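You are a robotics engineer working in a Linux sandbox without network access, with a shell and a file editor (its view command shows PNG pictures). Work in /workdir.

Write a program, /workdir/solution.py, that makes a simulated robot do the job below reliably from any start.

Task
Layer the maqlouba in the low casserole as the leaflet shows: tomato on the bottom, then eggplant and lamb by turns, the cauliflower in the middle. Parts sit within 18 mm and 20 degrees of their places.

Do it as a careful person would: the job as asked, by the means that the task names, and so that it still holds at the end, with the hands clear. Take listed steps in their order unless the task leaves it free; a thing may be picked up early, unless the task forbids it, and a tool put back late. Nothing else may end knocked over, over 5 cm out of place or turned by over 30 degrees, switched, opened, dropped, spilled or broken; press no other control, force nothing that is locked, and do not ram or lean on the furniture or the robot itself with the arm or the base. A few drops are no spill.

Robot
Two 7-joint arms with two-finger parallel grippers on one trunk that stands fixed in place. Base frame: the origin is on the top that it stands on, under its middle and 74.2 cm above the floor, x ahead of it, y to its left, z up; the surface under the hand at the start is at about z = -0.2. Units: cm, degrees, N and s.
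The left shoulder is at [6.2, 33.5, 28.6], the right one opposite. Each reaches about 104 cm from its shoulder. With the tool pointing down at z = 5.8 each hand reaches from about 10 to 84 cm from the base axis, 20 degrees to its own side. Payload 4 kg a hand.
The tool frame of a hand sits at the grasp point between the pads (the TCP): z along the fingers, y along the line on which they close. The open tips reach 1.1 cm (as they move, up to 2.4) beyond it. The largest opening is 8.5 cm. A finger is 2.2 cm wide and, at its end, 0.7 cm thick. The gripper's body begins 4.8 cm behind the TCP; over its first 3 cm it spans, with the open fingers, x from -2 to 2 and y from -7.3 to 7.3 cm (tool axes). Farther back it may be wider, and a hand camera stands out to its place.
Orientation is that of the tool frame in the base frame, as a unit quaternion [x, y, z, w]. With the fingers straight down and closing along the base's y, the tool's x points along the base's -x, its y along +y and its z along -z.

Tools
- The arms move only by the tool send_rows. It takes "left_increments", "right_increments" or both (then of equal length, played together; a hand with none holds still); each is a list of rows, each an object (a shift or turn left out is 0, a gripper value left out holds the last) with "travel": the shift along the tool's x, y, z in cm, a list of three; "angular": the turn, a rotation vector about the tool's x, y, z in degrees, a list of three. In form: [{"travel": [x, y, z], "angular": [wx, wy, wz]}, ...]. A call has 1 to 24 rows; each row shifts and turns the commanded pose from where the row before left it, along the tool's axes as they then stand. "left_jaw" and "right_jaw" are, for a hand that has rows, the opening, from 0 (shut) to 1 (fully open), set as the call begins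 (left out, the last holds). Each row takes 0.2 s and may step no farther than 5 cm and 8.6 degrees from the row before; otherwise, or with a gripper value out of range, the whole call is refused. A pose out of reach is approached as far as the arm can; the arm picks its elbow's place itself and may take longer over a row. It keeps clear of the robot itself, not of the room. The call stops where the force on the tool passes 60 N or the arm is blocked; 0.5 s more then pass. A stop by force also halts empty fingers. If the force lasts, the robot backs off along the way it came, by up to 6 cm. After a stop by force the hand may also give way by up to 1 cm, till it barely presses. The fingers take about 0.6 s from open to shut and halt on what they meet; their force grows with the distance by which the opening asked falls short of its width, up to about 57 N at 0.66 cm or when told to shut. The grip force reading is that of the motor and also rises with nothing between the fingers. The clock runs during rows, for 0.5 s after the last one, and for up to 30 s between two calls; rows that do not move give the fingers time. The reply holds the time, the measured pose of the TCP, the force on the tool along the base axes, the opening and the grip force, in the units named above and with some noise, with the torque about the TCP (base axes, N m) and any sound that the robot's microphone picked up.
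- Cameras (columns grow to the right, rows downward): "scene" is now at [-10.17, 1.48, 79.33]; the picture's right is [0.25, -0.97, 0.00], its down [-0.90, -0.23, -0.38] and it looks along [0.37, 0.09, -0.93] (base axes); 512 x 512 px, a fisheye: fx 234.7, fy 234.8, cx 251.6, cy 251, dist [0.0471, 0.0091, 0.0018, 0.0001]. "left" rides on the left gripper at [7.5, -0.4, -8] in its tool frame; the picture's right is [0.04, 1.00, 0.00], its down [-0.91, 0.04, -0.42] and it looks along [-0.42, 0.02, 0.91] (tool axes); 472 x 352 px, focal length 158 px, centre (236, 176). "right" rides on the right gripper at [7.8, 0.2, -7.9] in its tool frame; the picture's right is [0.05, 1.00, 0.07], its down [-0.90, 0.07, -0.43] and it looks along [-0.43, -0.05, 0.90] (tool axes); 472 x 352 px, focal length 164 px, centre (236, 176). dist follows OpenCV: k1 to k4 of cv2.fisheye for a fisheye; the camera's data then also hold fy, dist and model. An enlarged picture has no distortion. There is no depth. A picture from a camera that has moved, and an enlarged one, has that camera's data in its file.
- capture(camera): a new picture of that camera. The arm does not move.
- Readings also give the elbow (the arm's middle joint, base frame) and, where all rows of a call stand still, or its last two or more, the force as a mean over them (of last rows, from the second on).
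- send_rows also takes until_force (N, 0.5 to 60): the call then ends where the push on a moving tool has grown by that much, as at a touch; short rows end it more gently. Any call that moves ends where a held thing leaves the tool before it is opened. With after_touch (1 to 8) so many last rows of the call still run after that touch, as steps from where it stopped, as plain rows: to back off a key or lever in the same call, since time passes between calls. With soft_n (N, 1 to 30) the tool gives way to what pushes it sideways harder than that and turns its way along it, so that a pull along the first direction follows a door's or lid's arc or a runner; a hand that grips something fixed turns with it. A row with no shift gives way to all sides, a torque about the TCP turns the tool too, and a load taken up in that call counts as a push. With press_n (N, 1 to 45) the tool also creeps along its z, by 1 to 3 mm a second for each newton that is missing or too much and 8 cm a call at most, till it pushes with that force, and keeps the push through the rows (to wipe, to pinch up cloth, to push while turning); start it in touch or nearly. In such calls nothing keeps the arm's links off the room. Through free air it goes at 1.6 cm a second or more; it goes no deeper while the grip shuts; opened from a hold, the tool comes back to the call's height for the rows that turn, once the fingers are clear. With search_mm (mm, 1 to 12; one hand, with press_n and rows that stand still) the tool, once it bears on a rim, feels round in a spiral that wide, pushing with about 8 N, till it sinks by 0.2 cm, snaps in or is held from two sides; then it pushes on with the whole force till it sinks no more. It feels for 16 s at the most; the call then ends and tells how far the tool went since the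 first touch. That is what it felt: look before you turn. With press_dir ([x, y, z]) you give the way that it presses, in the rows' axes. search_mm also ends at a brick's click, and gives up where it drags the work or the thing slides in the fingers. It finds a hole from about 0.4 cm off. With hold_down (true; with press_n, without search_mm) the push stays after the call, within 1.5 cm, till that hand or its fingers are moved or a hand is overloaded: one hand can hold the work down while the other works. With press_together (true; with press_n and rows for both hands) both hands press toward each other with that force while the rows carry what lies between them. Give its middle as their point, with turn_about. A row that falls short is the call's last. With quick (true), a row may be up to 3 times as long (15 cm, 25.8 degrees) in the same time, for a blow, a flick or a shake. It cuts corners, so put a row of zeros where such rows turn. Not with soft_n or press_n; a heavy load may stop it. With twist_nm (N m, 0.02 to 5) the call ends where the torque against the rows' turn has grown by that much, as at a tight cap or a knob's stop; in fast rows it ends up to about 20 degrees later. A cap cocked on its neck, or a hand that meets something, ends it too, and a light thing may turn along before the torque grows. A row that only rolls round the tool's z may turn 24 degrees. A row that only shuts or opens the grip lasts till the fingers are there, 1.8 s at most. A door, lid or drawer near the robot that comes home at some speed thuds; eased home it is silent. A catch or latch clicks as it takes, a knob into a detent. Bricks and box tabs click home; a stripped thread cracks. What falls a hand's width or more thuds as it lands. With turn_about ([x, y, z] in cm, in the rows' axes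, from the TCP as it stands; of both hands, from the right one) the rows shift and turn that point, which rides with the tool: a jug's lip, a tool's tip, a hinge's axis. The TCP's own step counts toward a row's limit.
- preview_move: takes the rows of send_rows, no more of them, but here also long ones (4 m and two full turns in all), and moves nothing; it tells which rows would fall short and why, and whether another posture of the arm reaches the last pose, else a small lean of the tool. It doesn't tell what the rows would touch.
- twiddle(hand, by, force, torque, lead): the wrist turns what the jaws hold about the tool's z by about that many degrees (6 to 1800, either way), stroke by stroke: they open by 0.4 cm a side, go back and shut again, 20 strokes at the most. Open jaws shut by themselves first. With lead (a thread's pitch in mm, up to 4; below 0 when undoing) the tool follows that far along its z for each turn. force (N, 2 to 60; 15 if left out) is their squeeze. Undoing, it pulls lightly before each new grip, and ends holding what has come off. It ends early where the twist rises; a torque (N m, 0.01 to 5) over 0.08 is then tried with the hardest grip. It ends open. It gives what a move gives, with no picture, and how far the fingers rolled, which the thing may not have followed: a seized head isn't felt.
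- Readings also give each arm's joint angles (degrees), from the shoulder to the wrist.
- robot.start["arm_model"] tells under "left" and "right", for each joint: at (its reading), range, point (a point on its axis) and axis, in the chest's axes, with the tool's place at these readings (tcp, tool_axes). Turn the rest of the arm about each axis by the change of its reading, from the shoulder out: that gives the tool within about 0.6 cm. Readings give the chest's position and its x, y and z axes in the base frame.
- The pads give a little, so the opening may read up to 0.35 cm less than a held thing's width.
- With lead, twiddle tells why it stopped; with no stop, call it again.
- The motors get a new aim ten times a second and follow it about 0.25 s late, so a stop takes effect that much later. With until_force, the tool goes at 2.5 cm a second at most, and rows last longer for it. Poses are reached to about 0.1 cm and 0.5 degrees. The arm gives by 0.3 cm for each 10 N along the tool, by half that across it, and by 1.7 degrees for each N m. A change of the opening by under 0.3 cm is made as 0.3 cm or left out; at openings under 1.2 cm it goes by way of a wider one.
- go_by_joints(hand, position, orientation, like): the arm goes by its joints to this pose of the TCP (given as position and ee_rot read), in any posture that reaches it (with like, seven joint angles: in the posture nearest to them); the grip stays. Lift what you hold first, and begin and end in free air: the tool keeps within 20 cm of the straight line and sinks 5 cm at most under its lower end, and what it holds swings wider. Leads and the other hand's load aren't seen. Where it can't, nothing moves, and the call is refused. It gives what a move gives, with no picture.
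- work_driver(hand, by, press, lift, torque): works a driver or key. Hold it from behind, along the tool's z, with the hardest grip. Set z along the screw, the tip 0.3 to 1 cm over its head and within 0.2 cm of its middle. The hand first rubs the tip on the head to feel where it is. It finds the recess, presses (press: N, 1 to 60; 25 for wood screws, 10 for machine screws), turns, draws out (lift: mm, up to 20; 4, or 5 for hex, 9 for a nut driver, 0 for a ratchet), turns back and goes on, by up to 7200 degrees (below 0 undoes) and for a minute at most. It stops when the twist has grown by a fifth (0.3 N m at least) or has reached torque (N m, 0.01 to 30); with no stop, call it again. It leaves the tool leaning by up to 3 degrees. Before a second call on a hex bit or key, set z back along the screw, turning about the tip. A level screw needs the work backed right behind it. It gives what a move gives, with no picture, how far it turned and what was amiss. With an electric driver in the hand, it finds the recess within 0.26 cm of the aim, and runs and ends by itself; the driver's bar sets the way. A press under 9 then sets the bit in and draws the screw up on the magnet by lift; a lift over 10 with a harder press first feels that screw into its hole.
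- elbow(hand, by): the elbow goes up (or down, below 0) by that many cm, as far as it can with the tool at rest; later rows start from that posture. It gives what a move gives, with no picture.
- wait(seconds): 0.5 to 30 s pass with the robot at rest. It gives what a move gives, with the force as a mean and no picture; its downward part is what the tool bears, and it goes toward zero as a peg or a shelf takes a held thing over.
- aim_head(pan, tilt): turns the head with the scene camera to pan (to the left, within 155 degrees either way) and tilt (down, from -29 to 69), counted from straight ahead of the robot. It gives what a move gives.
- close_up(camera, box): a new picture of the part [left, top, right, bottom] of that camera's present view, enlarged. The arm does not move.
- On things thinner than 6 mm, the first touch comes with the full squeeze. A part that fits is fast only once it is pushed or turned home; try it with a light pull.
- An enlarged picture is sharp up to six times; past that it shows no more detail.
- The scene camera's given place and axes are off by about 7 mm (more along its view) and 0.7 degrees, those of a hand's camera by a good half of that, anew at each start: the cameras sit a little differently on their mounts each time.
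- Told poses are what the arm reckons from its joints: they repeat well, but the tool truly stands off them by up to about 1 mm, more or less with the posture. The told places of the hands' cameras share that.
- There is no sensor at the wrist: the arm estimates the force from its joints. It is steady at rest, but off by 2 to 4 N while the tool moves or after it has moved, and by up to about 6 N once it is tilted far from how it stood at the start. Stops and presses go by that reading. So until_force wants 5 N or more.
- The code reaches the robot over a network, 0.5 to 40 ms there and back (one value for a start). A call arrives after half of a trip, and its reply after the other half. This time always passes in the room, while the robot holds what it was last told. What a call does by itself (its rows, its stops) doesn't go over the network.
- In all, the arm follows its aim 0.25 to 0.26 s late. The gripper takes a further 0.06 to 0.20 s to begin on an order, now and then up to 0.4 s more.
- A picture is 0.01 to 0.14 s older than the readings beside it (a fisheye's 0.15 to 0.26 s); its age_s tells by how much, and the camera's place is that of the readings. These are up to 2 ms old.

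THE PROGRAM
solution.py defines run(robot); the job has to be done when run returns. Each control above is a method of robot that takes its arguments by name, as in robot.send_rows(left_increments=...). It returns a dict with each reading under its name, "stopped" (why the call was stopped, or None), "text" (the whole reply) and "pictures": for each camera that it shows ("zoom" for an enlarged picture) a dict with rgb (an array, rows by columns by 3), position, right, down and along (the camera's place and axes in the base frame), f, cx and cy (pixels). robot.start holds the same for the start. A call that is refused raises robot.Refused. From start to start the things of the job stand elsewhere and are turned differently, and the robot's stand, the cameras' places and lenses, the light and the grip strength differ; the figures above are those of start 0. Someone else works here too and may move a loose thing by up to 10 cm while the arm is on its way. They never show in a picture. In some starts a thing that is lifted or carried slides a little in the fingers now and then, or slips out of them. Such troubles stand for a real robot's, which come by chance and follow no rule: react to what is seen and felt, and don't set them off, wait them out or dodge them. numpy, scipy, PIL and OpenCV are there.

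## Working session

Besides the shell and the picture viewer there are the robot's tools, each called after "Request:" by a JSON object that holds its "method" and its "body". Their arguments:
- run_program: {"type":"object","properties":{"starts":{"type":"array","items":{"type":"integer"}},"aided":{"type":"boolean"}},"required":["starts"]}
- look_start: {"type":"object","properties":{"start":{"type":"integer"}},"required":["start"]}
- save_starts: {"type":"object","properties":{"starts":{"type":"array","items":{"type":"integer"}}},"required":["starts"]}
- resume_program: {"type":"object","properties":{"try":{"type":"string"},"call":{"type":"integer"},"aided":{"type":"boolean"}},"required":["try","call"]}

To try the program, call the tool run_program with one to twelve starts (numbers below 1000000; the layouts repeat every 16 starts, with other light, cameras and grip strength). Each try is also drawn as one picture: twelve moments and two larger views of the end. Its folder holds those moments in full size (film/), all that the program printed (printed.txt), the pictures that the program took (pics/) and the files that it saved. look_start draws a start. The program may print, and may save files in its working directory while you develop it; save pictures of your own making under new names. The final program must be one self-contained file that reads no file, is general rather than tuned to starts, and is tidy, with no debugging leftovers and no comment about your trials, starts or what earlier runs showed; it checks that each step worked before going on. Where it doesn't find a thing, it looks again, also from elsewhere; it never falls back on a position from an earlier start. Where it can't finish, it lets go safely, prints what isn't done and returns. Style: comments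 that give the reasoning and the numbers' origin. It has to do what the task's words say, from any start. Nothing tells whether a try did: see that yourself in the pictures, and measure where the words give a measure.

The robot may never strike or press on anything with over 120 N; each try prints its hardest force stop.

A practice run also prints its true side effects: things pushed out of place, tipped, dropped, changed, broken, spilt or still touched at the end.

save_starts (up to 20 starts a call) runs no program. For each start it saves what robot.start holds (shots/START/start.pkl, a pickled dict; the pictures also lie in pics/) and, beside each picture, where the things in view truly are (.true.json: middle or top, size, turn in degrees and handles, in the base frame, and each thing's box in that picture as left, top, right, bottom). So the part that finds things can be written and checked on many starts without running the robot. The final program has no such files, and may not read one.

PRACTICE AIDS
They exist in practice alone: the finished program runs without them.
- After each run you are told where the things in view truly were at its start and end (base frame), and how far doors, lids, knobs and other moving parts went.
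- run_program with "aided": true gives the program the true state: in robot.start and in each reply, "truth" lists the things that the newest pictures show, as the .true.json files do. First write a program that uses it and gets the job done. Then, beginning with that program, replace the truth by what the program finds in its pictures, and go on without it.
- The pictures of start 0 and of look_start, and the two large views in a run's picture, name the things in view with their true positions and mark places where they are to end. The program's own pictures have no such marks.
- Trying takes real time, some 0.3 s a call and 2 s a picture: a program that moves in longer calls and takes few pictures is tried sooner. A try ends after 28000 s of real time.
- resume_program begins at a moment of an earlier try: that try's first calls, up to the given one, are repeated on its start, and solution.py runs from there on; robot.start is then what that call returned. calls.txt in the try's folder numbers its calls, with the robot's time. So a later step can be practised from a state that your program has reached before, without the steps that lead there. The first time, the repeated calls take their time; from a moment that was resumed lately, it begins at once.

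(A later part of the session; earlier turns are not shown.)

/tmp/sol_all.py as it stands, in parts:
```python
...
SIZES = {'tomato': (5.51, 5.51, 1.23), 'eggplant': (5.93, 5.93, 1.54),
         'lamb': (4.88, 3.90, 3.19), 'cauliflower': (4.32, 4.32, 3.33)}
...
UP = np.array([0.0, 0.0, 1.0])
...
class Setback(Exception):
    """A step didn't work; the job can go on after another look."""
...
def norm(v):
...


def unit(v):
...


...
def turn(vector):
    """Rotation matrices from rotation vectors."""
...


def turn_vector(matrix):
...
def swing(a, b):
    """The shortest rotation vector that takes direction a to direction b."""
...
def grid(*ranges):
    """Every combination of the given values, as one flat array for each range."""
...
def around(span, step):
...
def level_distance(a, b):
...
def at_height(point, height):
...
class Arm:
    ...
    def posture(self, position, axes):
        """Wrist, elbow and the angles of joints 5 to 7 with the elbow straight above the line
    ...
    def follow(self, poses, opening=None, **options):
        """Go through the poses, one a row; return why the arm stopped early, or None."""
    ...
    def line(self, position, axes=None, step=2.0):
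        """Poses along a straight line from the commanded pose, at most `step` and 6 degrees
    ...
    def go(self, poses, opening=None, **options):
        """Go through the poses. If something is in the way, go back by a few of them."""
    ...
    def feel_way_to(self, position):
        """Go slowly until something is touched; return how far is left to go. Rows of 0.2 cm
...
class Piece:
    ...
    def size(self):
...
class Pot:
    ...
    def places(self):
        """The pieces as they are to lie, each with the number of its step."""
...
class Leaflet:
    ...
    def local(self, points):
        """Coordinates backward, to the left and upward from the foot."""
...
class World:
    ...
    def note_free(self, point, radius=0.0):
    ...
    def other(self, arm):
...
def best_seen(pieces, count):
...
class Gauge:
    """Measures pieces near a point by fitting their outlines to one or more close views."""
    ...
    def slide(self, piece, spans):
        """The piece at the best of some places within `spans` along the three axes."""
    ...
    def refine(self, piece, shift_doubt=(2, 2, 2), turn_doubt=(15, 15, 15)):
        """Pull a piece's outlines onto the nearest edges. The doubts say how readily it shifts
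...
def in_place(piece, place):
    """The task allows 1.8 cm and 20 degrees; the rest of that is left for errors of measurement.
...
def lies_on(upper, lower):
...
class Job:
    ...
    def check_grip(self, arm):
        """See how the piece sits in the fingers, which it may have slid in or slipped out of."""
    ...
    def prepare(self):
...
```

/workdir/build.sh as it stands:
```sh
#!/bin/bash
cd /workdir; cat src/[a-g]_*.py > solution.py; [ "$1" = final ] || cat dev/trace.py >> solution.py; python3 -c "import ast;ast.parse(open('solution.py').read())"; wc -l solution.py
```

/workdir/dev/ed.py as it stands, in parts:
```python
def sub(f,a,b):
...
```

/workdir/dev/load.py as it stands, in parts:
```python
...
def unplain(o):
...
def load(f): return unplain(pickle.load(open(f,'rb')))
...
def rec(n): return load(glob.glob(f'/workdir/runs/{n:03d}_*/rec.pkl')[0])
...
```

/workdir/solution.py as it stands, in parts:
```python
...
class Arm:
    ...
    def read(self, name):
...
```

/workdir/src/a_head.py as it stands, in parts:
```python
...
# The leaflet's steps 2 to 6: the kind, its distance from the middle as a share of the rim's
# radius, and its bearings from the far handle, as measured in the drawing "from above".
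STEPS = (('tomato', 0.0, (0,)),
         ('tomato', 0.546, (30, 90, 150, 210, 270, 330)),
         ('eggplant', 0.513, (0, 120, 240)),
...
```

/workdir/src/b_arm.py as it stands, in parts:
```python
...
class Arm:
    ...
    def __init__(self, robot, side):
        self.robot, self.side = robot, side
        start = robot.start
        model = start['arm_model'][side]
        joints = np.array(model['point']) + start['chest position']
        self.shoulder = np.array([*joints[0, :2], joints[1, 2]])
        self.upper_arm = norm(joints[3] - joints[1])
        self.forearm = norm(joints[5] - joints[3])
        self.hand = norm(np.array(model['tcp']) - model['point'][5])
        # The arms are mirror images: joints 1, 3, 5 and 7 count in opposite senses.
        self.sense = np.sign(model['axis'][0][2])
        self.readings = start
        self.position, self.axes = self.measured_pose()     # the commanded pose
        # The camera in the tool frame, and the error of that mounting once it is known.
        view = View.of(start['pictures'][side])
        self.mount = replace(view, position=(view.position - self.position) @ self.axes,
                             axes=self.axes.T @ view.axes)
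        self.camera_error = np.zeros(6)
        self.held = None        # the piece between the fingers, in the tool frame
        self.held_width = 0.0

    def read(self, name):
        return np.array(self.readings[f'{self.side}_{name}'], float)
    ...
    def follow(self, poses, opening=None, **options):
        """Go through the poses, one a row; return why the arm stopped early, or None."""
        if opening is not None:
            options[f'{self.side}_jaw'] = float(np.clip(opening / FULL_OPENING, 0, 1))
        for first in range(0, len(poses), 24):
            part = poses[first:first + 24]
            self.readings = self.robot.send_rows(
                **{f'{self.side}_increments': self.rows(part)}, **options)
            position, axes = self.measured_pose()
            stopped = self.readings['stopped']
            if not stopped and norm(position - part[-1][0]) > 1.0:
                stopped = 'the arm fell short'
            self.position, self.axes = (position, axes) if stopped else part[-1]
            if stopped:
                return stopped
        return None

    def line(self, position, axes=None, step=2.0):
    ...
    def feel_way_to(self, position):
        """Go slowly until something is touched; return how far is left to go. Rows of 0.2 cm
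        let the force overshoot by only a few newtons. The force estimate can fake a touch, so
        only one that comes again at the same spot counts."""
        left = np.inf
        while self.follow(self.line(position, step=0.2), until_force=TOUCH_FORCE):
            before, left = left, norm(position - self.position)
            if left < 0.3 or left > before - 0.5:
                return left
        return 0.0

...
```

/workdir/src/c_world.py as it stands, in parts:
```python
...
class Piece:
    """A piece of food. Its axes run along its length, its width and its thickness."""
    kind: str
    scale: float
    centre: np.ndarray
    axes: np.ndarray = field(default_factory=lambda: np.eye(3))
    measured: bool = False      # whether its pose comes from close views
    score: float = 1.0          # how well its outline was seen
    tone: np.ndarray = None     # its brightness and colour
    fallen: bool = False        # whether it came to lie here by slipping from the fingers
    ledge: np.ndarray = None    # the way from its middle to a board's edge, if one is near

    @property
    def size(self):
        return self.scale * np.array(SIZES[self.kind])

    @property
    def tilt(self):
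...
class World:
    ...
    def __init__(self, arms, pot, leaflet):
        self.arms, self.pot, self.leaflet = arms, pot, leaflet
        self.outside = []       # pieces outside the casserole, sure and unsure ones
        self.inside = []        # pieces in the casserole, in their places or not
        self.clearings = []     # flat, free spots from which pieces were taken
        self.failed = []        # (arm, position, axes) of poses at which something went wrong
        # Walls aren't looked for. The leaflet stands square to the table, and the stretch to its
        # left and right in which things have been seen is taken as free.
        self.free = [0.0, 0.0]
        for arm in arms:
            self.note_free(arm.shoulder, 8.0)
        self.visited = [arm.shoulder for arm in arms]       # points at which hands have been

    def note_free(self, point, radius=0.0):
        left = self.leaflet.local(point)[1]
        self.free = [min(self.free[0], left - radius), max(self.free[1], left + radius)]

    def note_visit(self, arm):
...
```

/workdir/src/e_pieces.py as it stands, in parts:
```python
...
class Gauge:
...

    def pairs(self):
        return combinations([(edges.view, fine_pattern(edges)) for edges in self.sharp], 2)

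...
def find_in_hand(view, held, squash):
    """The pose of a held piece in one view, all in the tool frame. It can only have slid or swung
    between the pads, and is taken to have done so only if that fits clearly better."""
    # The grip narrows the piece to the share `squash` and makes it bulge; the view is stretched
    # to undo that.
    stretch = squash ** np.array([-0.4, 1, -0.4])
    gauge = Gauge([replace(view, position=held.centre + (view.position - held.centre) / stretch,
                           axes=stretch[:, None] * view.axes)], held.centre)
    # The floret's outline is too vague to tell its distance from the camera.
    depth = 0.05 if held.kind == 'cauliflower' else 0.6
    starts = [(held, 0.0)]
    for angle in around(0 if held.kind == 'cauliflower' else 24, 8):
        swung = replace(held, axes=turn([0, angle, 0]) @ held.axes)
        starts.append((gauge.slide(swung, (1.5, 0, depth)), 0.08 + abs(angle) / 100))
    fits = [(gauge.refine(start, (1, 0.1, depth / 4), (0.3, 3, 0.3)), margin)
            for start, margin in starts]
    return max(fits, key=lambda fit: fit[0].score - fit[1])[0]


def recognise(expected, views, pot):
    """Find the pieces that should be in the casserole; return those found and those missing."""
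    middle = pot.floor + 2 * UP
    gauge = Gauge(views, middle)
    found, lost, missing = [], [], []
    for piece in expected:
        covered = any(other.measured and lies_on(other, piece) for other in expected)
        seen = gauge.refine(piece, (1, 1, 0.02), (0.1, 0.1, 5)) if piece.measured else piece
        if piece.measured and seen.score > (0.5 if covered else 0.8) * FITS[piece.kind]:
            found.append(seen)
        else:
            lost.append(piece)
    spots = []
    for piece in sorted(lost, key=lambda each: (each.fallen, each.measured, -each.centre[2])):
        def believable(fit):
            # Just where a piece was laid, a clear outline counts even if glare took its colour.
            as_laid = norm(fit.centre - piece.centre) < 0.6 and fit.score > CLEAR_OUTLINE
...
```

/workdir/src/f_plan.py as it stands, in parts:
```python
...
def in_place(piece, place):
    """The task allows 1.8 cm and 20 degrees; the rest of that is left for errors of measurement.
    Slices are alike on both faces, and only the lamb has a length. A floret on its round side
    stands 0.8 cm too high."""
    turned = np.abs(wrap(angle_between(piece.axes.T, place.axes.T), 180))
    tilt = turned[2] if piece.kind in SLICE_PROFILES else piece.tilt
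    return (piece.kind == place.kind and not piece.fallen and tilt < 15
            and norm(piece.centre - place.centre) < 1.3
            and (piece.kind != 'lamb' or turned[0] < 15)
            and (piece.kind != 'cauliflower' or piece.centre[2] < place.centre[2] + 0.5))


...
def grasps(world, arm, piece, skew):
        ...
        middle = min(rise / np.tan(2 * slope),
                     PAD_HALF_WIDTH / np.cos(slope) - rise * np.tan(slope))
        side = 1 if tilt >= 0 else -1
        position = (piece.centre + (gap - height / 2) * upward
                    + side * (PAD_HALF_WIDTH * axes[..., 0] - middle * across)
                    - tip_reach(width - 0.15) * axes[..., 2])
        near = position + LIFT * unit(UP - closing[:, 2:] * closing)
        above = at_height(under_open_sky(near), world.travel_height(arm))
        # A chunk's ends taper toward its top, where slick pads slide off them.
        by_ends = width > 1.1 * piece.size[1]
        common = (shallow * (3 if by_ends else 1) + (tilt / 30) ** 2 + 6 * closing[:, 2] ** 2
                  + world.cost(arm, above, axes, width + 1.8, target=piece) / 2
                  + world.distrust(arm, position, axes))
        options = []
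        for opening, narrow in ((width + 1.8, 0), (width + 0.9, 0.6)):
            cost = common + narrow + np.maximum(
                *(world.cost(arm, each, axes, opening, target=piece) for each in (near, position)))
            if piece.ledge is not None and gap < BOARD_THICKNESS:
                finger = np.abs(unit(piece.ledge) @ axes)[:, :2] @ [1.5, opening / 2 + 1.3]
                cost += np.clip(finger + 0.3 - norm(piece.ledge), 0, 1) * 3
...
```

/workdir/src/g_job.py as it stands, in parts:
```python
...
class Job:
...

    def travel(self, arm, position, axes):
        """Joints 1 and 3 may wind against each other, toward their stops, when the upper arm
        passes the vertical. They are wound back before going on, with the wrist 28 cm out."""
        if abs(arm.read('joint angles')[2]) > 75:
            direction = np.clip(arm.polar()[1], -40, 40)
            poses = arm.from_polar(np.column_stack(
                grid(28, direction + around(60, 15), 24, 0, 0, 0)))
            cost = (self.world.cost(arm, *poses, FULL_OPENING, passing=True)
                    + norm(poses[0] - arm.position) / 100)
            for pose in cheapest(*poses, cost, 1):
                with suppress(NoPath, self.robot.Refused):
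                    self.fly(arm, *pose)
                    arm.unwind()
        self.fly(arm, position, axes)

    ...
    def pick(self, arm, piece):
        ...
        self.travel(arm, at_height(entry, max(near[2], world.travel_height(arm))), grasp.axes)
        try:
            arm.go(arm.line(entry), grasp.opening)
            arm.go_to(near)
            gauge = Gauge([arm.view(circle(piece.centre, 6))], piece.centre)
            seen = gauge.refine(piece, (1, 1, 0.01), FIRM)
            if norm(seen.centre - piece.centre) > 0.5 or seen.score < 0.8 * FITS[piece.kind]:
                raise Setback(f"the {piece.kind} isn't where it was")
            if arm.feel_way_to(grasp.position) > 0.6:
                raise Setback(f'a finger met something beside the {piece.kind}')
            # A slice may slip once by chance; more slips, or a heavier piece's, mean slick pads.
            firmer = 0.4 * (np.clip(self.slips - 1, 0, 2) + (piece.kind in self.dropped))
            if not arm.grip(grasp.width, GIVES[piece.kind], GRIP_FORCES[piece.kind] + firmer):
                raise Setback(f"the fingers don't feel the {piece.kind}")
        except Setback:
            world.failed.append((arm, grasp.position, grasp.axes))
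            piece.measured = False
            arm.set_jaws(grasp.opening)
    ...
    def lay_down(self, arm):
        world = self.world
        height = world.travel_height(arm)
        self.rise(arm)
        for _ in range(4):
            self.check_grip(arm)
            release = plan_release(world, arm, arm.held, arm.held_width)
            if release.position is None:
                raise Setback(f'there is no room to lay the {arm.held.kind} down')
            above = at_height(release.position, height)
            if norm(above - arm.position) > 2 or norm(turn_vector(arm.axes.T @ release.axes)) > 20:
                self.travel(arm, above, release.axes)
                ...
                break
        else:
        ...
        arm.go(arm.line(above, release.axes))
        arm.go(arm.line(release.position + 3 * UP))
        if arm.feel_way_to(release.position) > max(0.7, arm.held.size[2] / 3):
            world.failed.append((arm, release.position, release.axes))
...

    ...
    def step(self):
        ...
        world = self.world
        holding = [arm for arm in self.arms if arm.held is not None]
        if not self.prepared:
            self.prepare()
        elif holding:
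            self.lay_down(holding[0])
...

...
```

View /workdir/v/sill.png

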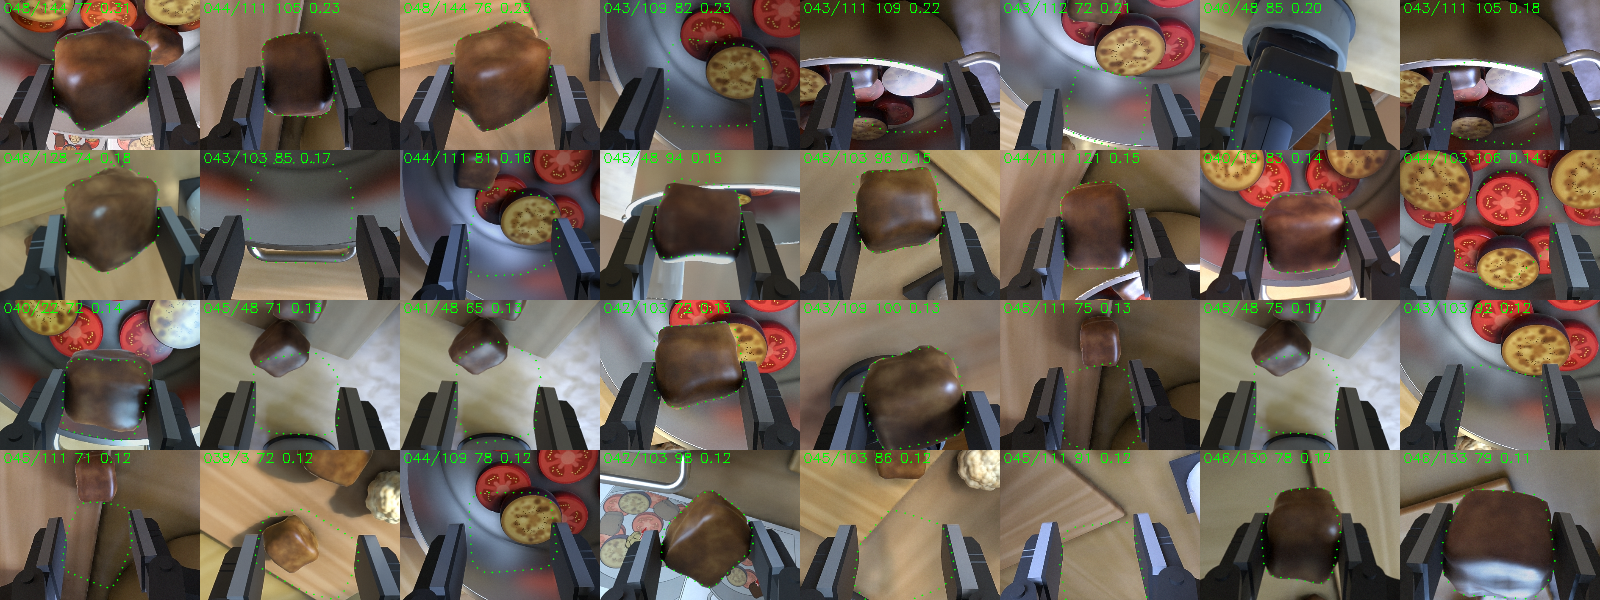

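```bash
cd /workdir/dev && cat > t_cov.py <<'E'
from load import *
from multiprocessing import Pool
def one(f):
    out=[];Z=[]
    for k,r in enumerate(pickle.load(open(f,'rb'))):
        if r[0]!='review': continue
        e,v,pot,res,_=unplain(r[1])
        if not isinstance(pot,Pot): pot=_
        pl=[p for _,p in pot.places()]
        for p in res[0]:
            q=min((q for q in pl if q.kind==p.kind),key=lambda q:norm(q.centre-p.centre))
            if in_place(p,q): Z.append((f.split('/')[-2],k,p.kind,p.centre[2]-q.centre[2],norm(p.centre-q.centre)))
        if len(e)<8: continue
        g=Gauge(v,pot.floor+2*UP)
        for p in e:
            if p.measured and any(lies_on(o,p) for o in e):
                a=g.refine(p,(1,1,.02),(.1,.1,5)); b=g.refine(g.slide(p,(1.5,1.5,0)),(1,1,.02),(.1,.1,5))
                T=[t for t in r[2] if t['name'].startswith(p.kind)]
                err=[min(level_distance(x.centre,np.array(t['centre'])) for t in T) if T else -1 for x in (a,b)]
                out.append((f.split('/')[-2],k,a.score,b.score,norm(a.centre-b.centre),*err))
    return out,Z
if __name__=='__main__':
    fs=[f for f in sorted(glob.glob('/workdir/runs/0*/rec.pkl')) if int(f.split('/')[-2][:3])>=41]
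    with Pool(2) as P: RR=P.map(one,fs,1)
    R=sum((r[0] for r in RR),[]); Z=sum((r[1] for r in RR),[])
    print(len(R))
    for r in R:
        if r[4]>.4 and r[3]>r[2]+.02 or r[5]>.5: print(r[0],r[1],np.array(r[2:]))
    for kind in SIZES:
        z=np.array([x[3:] for x in Z if x[2]==kind]); print(kind,len(z),np.percentile(z,[0,1,5,50,95,99,100],axis=0).T)
    print([(x[0],x[1],round(x[3],2).item()) for x in Z if x[2]=='lamb' and x[3]<-.18])
    print([(x[0],x[1],round(x[4],2).item()) for x in Z if x[2]=='tomato' and x[4]>.85])
E
time python t_cov.py
```

```text
2112
042_start103 74 [ 0.03  0.28  0.72 -1.   -1.  ]
042_start103 85 [ 0.02  0.39  1.09 -1.   -1.  ]
043_start112 101 [0.15 0.17 2.01 0.1  1.95]
044_start111 84 [0.1  0.31 0.37 0.5  0.13]
044_start111 89 [0.12 0.4  0.4  0.5  0.11]
044_start111 94 [0.02 0.34 1.14 1.22 0.08]
044_start111 95 [0.04 0.41 1.05 1.14 0.09]
044_start111 101 [0.02 0.37 0.96 0.99 0.1 ]
044_start111 108 [0.04 0.41 0.95 0.96 0.05]
044_start111 109 [0.06 0.42 0.9  0.91 0.05]
044_start111 112 [0.09 0.45 0.81 0.83 0.03]
044_start111 113 [0.06 0.38 0.86 0.88 0.04]
044_start111 124 [0.01 0.4  1.21 1.24 0.05]
044_start111 130 [0.09 0.38 0.85 0.87 0.05]
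046_start128 77 [ 0.08  0.28  0.65 -1.   -1.  ]
046_start128 87 [ 0.06  0.34  0.62 -1.   -1.  ]
046_start128 94 [ 0.09  0.29  1.03 -1.   -1.  ]
048_start144 79 [0.05 0.38 1.04 1.09 0.05]
048_start144 80 [0.05 0.39 1.05 1.09 0.04]
048_start144 89 [0.01 0.32 1.23 1.22 0.01]
048_start144 95 [0.18 0.25 2.31 0.05 2.34]
048_start144 95 [0.05 0.28 1.03 0.99 0.05]
048_start144 101 [0.08 0.35 1.01 1.01 0.  ]
tomato 4197 [[-0.1   0.03  0.07  0.14  0.22  0.27  0.33]
 [ 0.02  0.08  0.11  0.2   0.44  0.78  1.1 ]]
eggplant 1008 [[-0.11 -0.03  0.03  0.12  0.19  0.25  0.28]
 [ 0.06  0.08  0.11  0.22  0.39  0.68  1.03]]
lamb 461 [[-0.23 -0.2  -0.09  0.11  0.25  0.29  0.31]
 [ 0.07  0.09  0.11  0.31  0.56  0.75  0.8 ]]
cauliflower 33 [[-0.12 -0.11 -0.07  0.09  0.18  0.19  0.19]
 [ 0.1   0.1   0.11  0.25  0.62  0.98  1.13]]
[('044_start111', 95, -0.18), ('044_start111', 101, -0.19), ('044_start111', 108, -0.2), ('044_start111', 109, -0.21), ('044_start111', 112, -0.21), ('044_start111', 113, -0.22), ('044_start111', 124, -0.23), ('044_start111', 130, -0.23), ('046_start126', 67, -0.18)]
[('044_start108', 50, 1.02), ('044_start108', 51, 0.98), ('044_start108', 59, 1.01), ('044_start108', 60, 0.99), ('044_start108', 64, 1.0), ('044_start108', 65, 1.0), ('044_start108', 69, 0.97), ('044_start108', 70, 0.98), ('044_start108', 74, 0.98), ('044_start108', 75, 0.98), ('044_start108', 80, 1.0), ('044_start108', 81, 0.98), ('044_start108', 85, 0.98), ('044_start108', 86, 0.98), ('044_start108', 92, 1.02), ('044_start108', 93, 0.99), ('044_start108', 98, 1.0), ('044_start108', 99, 0.97), ('044_start108', 104, 1.01), ('044_start108', 105, 0.99), ('044_start108', 109, 0.98), ('044_start108', 110, 0.98), ('044_start108', 114, 0.98), ('044_start108', 115, 0.98), ('044_start111', 83, 0.97), ('044_start111',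 83, 0.89), ('044_start111', 84, 0.97), ('044_start111', 88, 1.03), ('044_start111', 88, 0.99), ('044_start111', 89, 1.04), ('044_start111', 94, 1.05), ('044_start111', 95, 1.05), ('044_start111', 101, 1.1), ('044_start111', 108, 1.04), ('044_start111', 109, 1.05), ('044_start111', 112, 1.0), ('044_start111', 113, 1.02), ('044_start111', 124, 1.03), ('044_start111', 130, 1.07)]
real	1m21.569s
user	2m32.937s
sys	0m3.611s
```

```bash
cd /workdir && cat dev/ed.py && python - <<'E'
import sys; sys.path.insert(0,'dev'); from ed import *
# tomatoes nearer under the lamb
sub('a','''# radius, and its bearings from the far handle, as measured in the drawing "from above".
STEPS = (('tomato', 0.0, (0,)),
         ('tomato', 0.546, (30, 90, 150, 210, 270, 330)),''','''# radius, and its bearings from the far handle, as measured in the drawing "from above". There a
# lamb chunk only just bridges two tomatoes, so these are drawn 2.5 degrees (0.3 cm) toward it.
STEPS = (('tomato', 0.0, (0,)),
         ('tomato', 0.546, (32.5, 87.5, 152.5, 207.5, 272.5, 327.5)),''')
# blocked arm
sub('b','''        self.held_width = 0.0
''','''        self.held_width = 0.0
        self.caught = False     # whether the wrist or forearm has met something
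''')
sub('b','''            if stopped:
                return stopped
''','''            if stopped:
                self.caught |= 'blocked' in stopped
                return stopped
''')
sub('b','''            if left < 0.3 or left > before - 0.5:''','''            if left < 0.3 or left > before - 0.5 or self.caught:''')
sub('c','''        # left and right in which things have been seen is taken as free.
        self.free = [0.0, 0.0]
        for arm in arms:
            self.note_free(arm.shoulder, 8.0)
''','''        # left and right in which the arms stand or food has been seen is taken as free.
        self.free = [0.0, 0.0]
        for arm in arms:
            self.note_free(arm.shoulder)
''')
sub('c','''    def note_free(self, point, radius=0.0):
        left = self.leaflet.local(point)[1]
        self.free = [min(self.free[0], left - radius), max(self.free[1], left + radius)]
''','''    def note_free(self, point):
        left = self.leaflet.local(point)[1]
        self.free = [min(self.free[0], left), max(self.free[1], left)]
''')
sub('c','''    fallen: bool = False        # whether it came to lie here by slipping from the fingers''',
        '''    fallen: bool = False        # whether it has tumbled, so that it has to be laid anew''')
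sub('g','''    def travel(self, arm, position, axes):''','''    def get_clear(self, arm):
        """Lean a caught wrist 3 cm toward the casserole, over which there is room. The TCP rises
        by as much as that lowers a fingertip."""
        wrist = arm.posture(arm.position, arm.axes)[0]
        aim = wrist + 3 * unit(at_height(self.world.pot.rim - wrist, 0))
        lean = turn(swing(wrist - arm.position, aim - arm.position))
        arm.follow(arm.line(arm.position + 0.4 * UP, lean @ arm.axes, step=0.1))
        arm.caught = False

    def travel(self, arm, position, axes):''')
sub('g','''            if arm.feel_way_to(grasp.position) > 0.6:
                raise Setback(f'a finger met something beside the {piece.kind}')''','''            if arm.feel_way_to(grasp.position) > 0.6 or arm.caught:
                raise Setback(f'the hand met something beside the {piece.kind}')''')
sub('g','''        holding = [arm for arm in self.arms if arm.held is not None]
        if not self.prepared:
            self.prepare()
''','''        caught = [arm for arm in self.arms if arm.caught]
        holding = [arm for arm in self.arms if arm.held is not None]
        if caught and world is not None:
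            self.get_clear(caught[0])
        elif not self.prepared:
            self.prepare()
''')
# late look at the held piece
sub('g','''        arm.go(arm.line(release.position + 3 * UP))
''','''        arm.go(arm.line(release.position + 2 * UP, step=1.5))
        # A piece that comes down on a corner would wedge the tomatoes apart.
        planned = arm.held
        self.check_grip(arm)
        if (norm(arm.held.centre - planned.centre) > 0.6
                or norm(turn_vector(arm.held.axes @ planned.axes.T)) > 12):
            raise Setback(f'the {planned.kind} has slid in the fingers')
''')
# in-hand fit
sub('e','''    """The pose of a held piece in one view, all in the tool frame. It can only have slid or swung
    between the pads, and is taken to have done so only if that fits clearly better."""''','''    """The pose of a held piece in one view, all in the tool frame. It is taken to have slid or
    swung between the pads only if that fits clearly better."""''')
sub('e','''    fits = [(gauge.refine(start, (1, 0.1, depth / 4), (0.3, 3, 0.3)), margin)
            for start, margin in starts]
''','''    doubts = (1, 0.1, depth / 4), (0.3, 3, 0.3)
    if held.kind == 'lamb':
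        # On its lumps a chunk may rock, or twist so far that it has to be gripped anew. By
        # chance, a twisted pose fits up to 0.14 better.
        doubts = (1, 0.3, depth / 4), (3, 3, 3)
        twists = turn(np.column_stack(grid(around(30, 15), around(45, 15), around(30, 15))))
        twisted = [gauge.slide(replace(held, axes=axes, fallen=True), (2.1, 0.3, depth))
                   for axes in twists @ held.axes]
        starts += [(start, 0.17) for start in best_seen(twisted, 5)]
    fits = [(gauge.refine(start, *doubts), margin) for start, margin in starts]
''')
sub('e','''    found, lost, missing = [], [], []
    for piece in expected:
        covered = any(other.measured and lies_on(other, piece) for other in expected)
        seen = gauge.refine(piece, (1, 1, 0.02), (0.1, 0.1, 5)) if piece.measured else piece
''','''    found, lost, missing = [], [], []
    for piece in expected:
        covered = any(other.measured and lies_on(other, piece) for other in expected)
        seen = gauge.track(piece) if piece.measured else piece
''')
sub('e','''    def pairs(self):''','''    def track(self, piece):
        """A piece that was measured before. If it has been pushed aside, it fits there better by
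        over 0.2, even half covered; a chance match does so by under 0.1."""
        same, pushed = (self.refine(start, (1, 1, 0.02), (0.1, 0.1, 5))
                        for start in (piece, self.slide(piece, (1.5, 1.5, 0))))
        return pushed if pushed.score > same.score + 0.15 else same

    def pairs(self):''')
sub('f','''    Slices are alike on both faces, and only the lamb has a length. A floret on its round side
    stands 0.8 cm too high."""''','''    Slices are alike on both faces, and only the lamb has a length. A chunk with one end off its
    tomato lies 0.6 cm too low, and a floret on its round side stands 0.8 cm too high."""''')
sub('f','''    return (piece.kind == place.kind and not piece.fallen and tilt < 15
            and norm(piece.centre - place.centre) < 1.3
            and (piece.kind != 'lamb' or turned[0] < 15)
            and (piece.kind != 'cauliflower' or piece.centre[2] < place.centre[2] + 0.5))''','''    off = piece.centre - place.centre
    return (piece.kind == place.kind and not piece.fallen and tilt < 15 and norm(off) < 1.25
            and (piece.kind != 'lamb' or turned[0] < 15 and off[2] > -0.35)
            and (piece.kind != 'cauliflower' or off[2] < 0.5))''')
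sub('f','''        # A chunk's ends taper toward its top, where slick pads slide off them.
        by_ends = width > 1.1 * piece.size[1]
        common = (shallow * (3 if by_ends else 1) + (tilt / 30) ** 2 + 6 * closing[:, 2] ** 2
''','''        # A chunk's ends are lumpy and taper; pads that cover only part of them roll or slide off.
        loose = shallow + (tilt / 30) ** 2
        by_ends = width > 1.1 * piece.size[1]
        common = (loose + by_ends * min(0.3 + 2 * loose, 2.6) + 6 * closing[:, 2] ** 2
''')
E
./build.sh; cat dev/worlds.py | head -60; cat dev/layouts.py | head -30
```

```text
def sub(f,a,b):
    f='/workdir/'+f if '/' in f else __import__('glob').glob(f'/workdir/src/{f}_*.py')[0]
    s=open(f).read(); assert s.count(a)==1,(f,s.count(a),a); open(f,'w').write(s.replace(a,b))
def between(f,a,b,new):
    f='/workdir/'+f if '/' in f else __import__('glob').glob(f'/workdir/src/{f}_*.py')[0]
    s=open(f).read(); assert s.count(a)==1,(f,s.count(a),a); i=s.index(a); j=s.index(b,i) if b else len(s); open(f,'w').write(s[:i]+new+s[j:])
2139 solution.py
"""Build whole worlds (all pieces measured) from recorded runs."""
import sys; sys.path.insert(0,'/workdir/dev')
from load import *
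import re, pickle
out={}
def plain(o):
    if isinstance(o,(View,Piece,Pot,Leaflet)): return dict({k:plain(v) for k,v in o.__dict__.items()},cls=type(o).__name__)
    if isinstance(o,(list,tuple)): return [plain(v) for v in o]
    if isinstance(o,dict): return {k:plain(v) for k,v in o.items()}
    return o
arms=None
for d in sorted(glob.glob('/workdir/runs/03[89]_start*')+glob.glob('/workdir/runs/04[0-2]_start*')):
    n=int(d.split('start')[1]); R=load(d+'/rec.pkl')
    for r in R:
        if r[0]=='world' and arms is None: arms=r[2]
    ps=[]; pot=None
    for r in R:
        if r[0]=='inspect' and r[1][2] is not None:
            p=r[1][2]; pot=pot or r[1][3]
            if all(level_distance(p.centre,q.centre)>4 for q in ps) and sum(q.kind==p.kind for q in ps)<dict(tomato=7,eggplant=3,lamb=3,cauliflower=1)[p.kind]: ps.append(p)
    l=[x for x in open(d+'/log.txt') if x.startswith('stock')][1]
    m=re.search(r'foot=array\(\[(.*?)\]\), backward=np.\w+\((.*?)\)\) \[(.*?)\]',l)
    leaf=Leaflet(np.array([float(x) for x in m[1].split(',')]),float(m[2])); free=[float(x) for x in m[3].split()]
    if len(ps)==14: out[n%16]=dict(n=n,pot=pot,leaflet=leaf,free=free,pieces=ps)
for k,v in sorted(out.items()):
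    ps=v['pieces'][:10]
    print(k,v['n'],'old',sum(p.ledge is None and p.tilt<5 for p in ps),'new',sum((p.ledge is None or norm(p.ledge)>2.5) and p.tilt<5 for p in ps),[None if p.ledge is None else round(float(norm(p.ledge)),1) for p in ps])
pickle.dump(plain([arms,out]),open('/workdir/dev/worlds.pkl','wb'))
import json,glob,numpy as np
L={}
for d in sorted(glob.glob('shots/*'),key=lambda d:int(d.split('/')[1])):
    i=int(d.split('/')[1])%16; T=L.setdefault(i,[])
    for f in glob.glob(d+'/pics/*.true.json'):
        for t in json.load(open(f))['things']:
            t.pop('box',0)
            if not any(u['name']==t['name'] and np.linalg.norm(np.subtract(u['centre'],t['centre']))<2 for u in T): T.append(t)
json.dump(L,open('dev/layouts.json','w'))
rat={}
for i,T in L.items():
    from collections import Counter
    pot=[t for t in T if t['name']=='low casserole'][0]
    lf=[t for t in T if t['name']=='leaflet']
    print(i,dict(Counter(t['name'][:5] for t in T)),[(t['centre'],t['yaw']) for t in lf],pot['centre'],pot['yaw'])
    for t in T: rat.setdefault(t['name'],[]).append(np.array(t['size'])/pot['size'][0]*24.7)
for k,v in rat.items(): print(k,np.mean(v,0).round(3),np.std(v,0).round(3))
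```

```bash
cd /workdir && ./build.sh && wc -l solution.py src/*.py && python -c "import ast;ast.parse(open('solution.py').read())" && diff -r /tmp/src_046 src | head -400
```

```text
2139 solution.py
  2139 solution.py
   222 src/a_head.py
   231 src/b_arm.py
   371 src/c_world.py
   160 src/d_see.py
   369 src/e_pieces.py
   227 src/f_plan.py
   469 src/g_job.py
  4188 total
diff -r /tmp/src_046/a_head.py src/a_head.py
54c54,55
< # radius, and its bearings from the far handle, as measured in the drawing "from above".
---
> # radius, and its bearings from the far handle, as measured in the drawing "from above". There a
> # lamb chunk only just bridges two tomatoes, so these are drawn 2.5 degrees (0.3 cm) toward it.
56c57
<          ('tomato', 0.546, (30, 90, 150, 210, 270, 330)),
---
>          ('tomato', 0.546, (32.5, 87.5, 152.5, 207.5, 272.5, 327.5)),
diff -r /tmp/src_046/b_arm.py src/b_arm.py
38a39
>         self.caught = False     # whether the wrist or forearm has met something
120a122
>                 self.caught |= 'blocked' in stopped
167c169
<             if left < 0.3 or left > before - 0.5:
---
>             if left < 0.3 or left > before - 0.5 or self.caught:
diff -r /tmp/src_046/c_world.py src/c_world.py
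18c18
<     fallen: bool = False        # whether it came to lie here by slipping from the fingers
---
>     fallen: bool = False        # whether it has tumbled, so that it has to be laid anew
183c183
<         # left and right in which things have been seen is taken as free.
---
>         # left and right in which the arms stand or food has been seen is taken as free.
186c186
<             self.note_free(arm.shoulder, 8.0)
---
>             self.note_free(arm.shoulder)
189c189
<     def note_free(self, point, radius=0.0):
---
>     def note_free(self, point):
191c191
<         self.free = [min(self.free[0], left - radius), max(self.free[1], left + radius)]
---
>         self.free = [min(self.free[0], left), max(self.free[1], left)]
diff -r /tmp/src_046/e_pieces.py src/e_pieces.py
171a172,178
>     def track(self, piece):
>         """A piece that was measured before. If it has been pushed aside, it fits there better by
>         over 0.2, even half covered; a chance match does so by under 0.1."""
>         same, pushed = (self.refine(start, (1, 1, 0.02), (0.1, 0.1, 5))
>                         for start in (piece, self.slide(piece, (1.5, 1.5, 0))))
>         return pushed if pushed.score > same.score + 0.15 else same
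> 
292,293c299,300
<     """The pose of a held piece in one view, all in the tool frame. It can only have slid or swung
<     between the pads, and is taken to have done so only if that fits clearly better."""
---
>     """The pose of a held piece in one view, all in the tool frame. It is taken to have slid or
>     swung between the pads only if that fits clearly better."""
305,306c312,321
<     fits = [(gauge.refine(start, (1, 0.1, depth / 4), (0.3, 3, 0.3)), margin)
<             for start, margin in starts]
---
>     doubts = (1, 0.1, depth / 4), (0.3, 3, 0.3)
>     if held.kind == 'lamb':
>         # On its lumps a chunk may rock, or twist so far that it has to be gripped anew. By
>         # chance, a twisted pose fits up to 0.14 better.
>         doubts = (1, 0.3, depth / 4), (3, 3, 3)
>         twists = turn(np.column_stack(grid(around(30, 15), around(45, 15), around(30, 15))))
>         twisted = [gauge.slide(replace(held, axes=axes, fallen=True), (2.1, 0.3, depth))
>                    for axes in twists @ held.axes]
>         starts += [(start, 0.17) for start in best_seen(twisted, 5)]
>     fits = [(gauge.refine(start, *doubts), margin) for start, margin in starts]
317c332
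<         seen = gauge.refine(piece, (1, 1, 0.02), (0.1, 0.1, 5)) if piece.measured else piece
---
>         seen = gauge.track(piece) if piece.measured else piece
diff -r /tmp/src_046/f_plan.py src/f_plan.py
32,33c32,33
<     Slices are alike on both faces, and only the lamb has a length. A floret on its round side
<     stands 0.8 cm too high."""
---
>     Slices are alike on both faces, and only the lamb has a length. A chunk with one end off its
>     tomato lies 0.6 cm too low, and a floret on its round side stands 0.8 cm too high."""
36,39c36,39
<     return (piece.kind == place.kind and not piece.fallen and tilt < 15
<             and norm(piece.centre - place.centre) < 1.3
<             and (piece.kind != 'lamb' or turned[0] < 15)
<             and (piece.kind != 'cauliflower' or piece.centre[2] < place.centre[2] + 0.5))
---
>     off = piece.centre - place.centre
>     return (piece.kind == place.kind and not piece.fallen and tilt < 15 and norm(off) < 1.25
>             and (piece.kind != 'lamb' or turned[0] < 15 and off[2] > -0.35)
>             and (piece.kind != 'cauliflower' or off[2] < 0.5))
185c185,186
<         # A chunk's ends taper toward its top, where slick pads slide off them.
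---
>         # A chunk's ends are lumpy and taper; pads that cover only part of them roll or slide off.
>         loose = shallow + (tilt / 30) ** 2
187c188
<         common = (shallow * (3 if by_ends else 1) + (tilt / 30) ** 2 + 6 * closing[:, 2] ** 2
---
>         common = (loose + by_ends * min(0.3 + 2 * loose, 2.6) + 6 * closing[:, 2] ** 2
diff -r /tmp/src_046/g_job.py src/g_job.py
22a23,31
>     def get_clear(self, arm):
>         """Lean a caught wrist 3 cm toward the casserole, over which there is room. The TCP rises
>         by as much as that lowers a fingertip."""
>         wrist = arm.posture(arm.position, arm.axes)[0]
>         aim = wrist + 3 * unit(at_height(self.world.pot.rim - wrist, 0))
>         lean = turn(swing(wrist - arm.position, aim - arm.position))
>         arm.follow(arm.line(arm.position + 0.4 * UP, lean @ arm.axes, step=0.1))
>         arm.caught = False
> 
285,286c294,295
<             if arm.feel_way_to(grasp.position) > 0.6:
<                 raise Setback(f'a finger met something beside the {piece.kind}')
---
>             if arm.feel_way_to(grasp.position) > 0.6 or arm.caught:
>                 raise Setback(f'the hand met something beside the {piece.kind}')
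346c355,361
<         arm.go(arm.line(release.position + 3 * UP))
---
>         arm.go(arm.line(release.position + 2 * UP, step=1.5))
>         # A piece that comes down on a corner would wedge the tomatoes apart.
>         planned = arm.held
>         self.check_grip(arm)
>         if (norm(arm.held.centre - planned.centre) > 0.6
>                 or norm(turn_vector(arm.held.axes @ planned.axes.T)) > 12):
>             raise Setback(f'the {planned.kind} has slid in the fingers')
388a404
>         caught = [arm for arm in self.arms if arm.caught]
390c406,408
<         if not self.prepared:
---
>         if caught and world is not None:
>             self.get_clear(caught[0])
>         elif not self.prepared:
```

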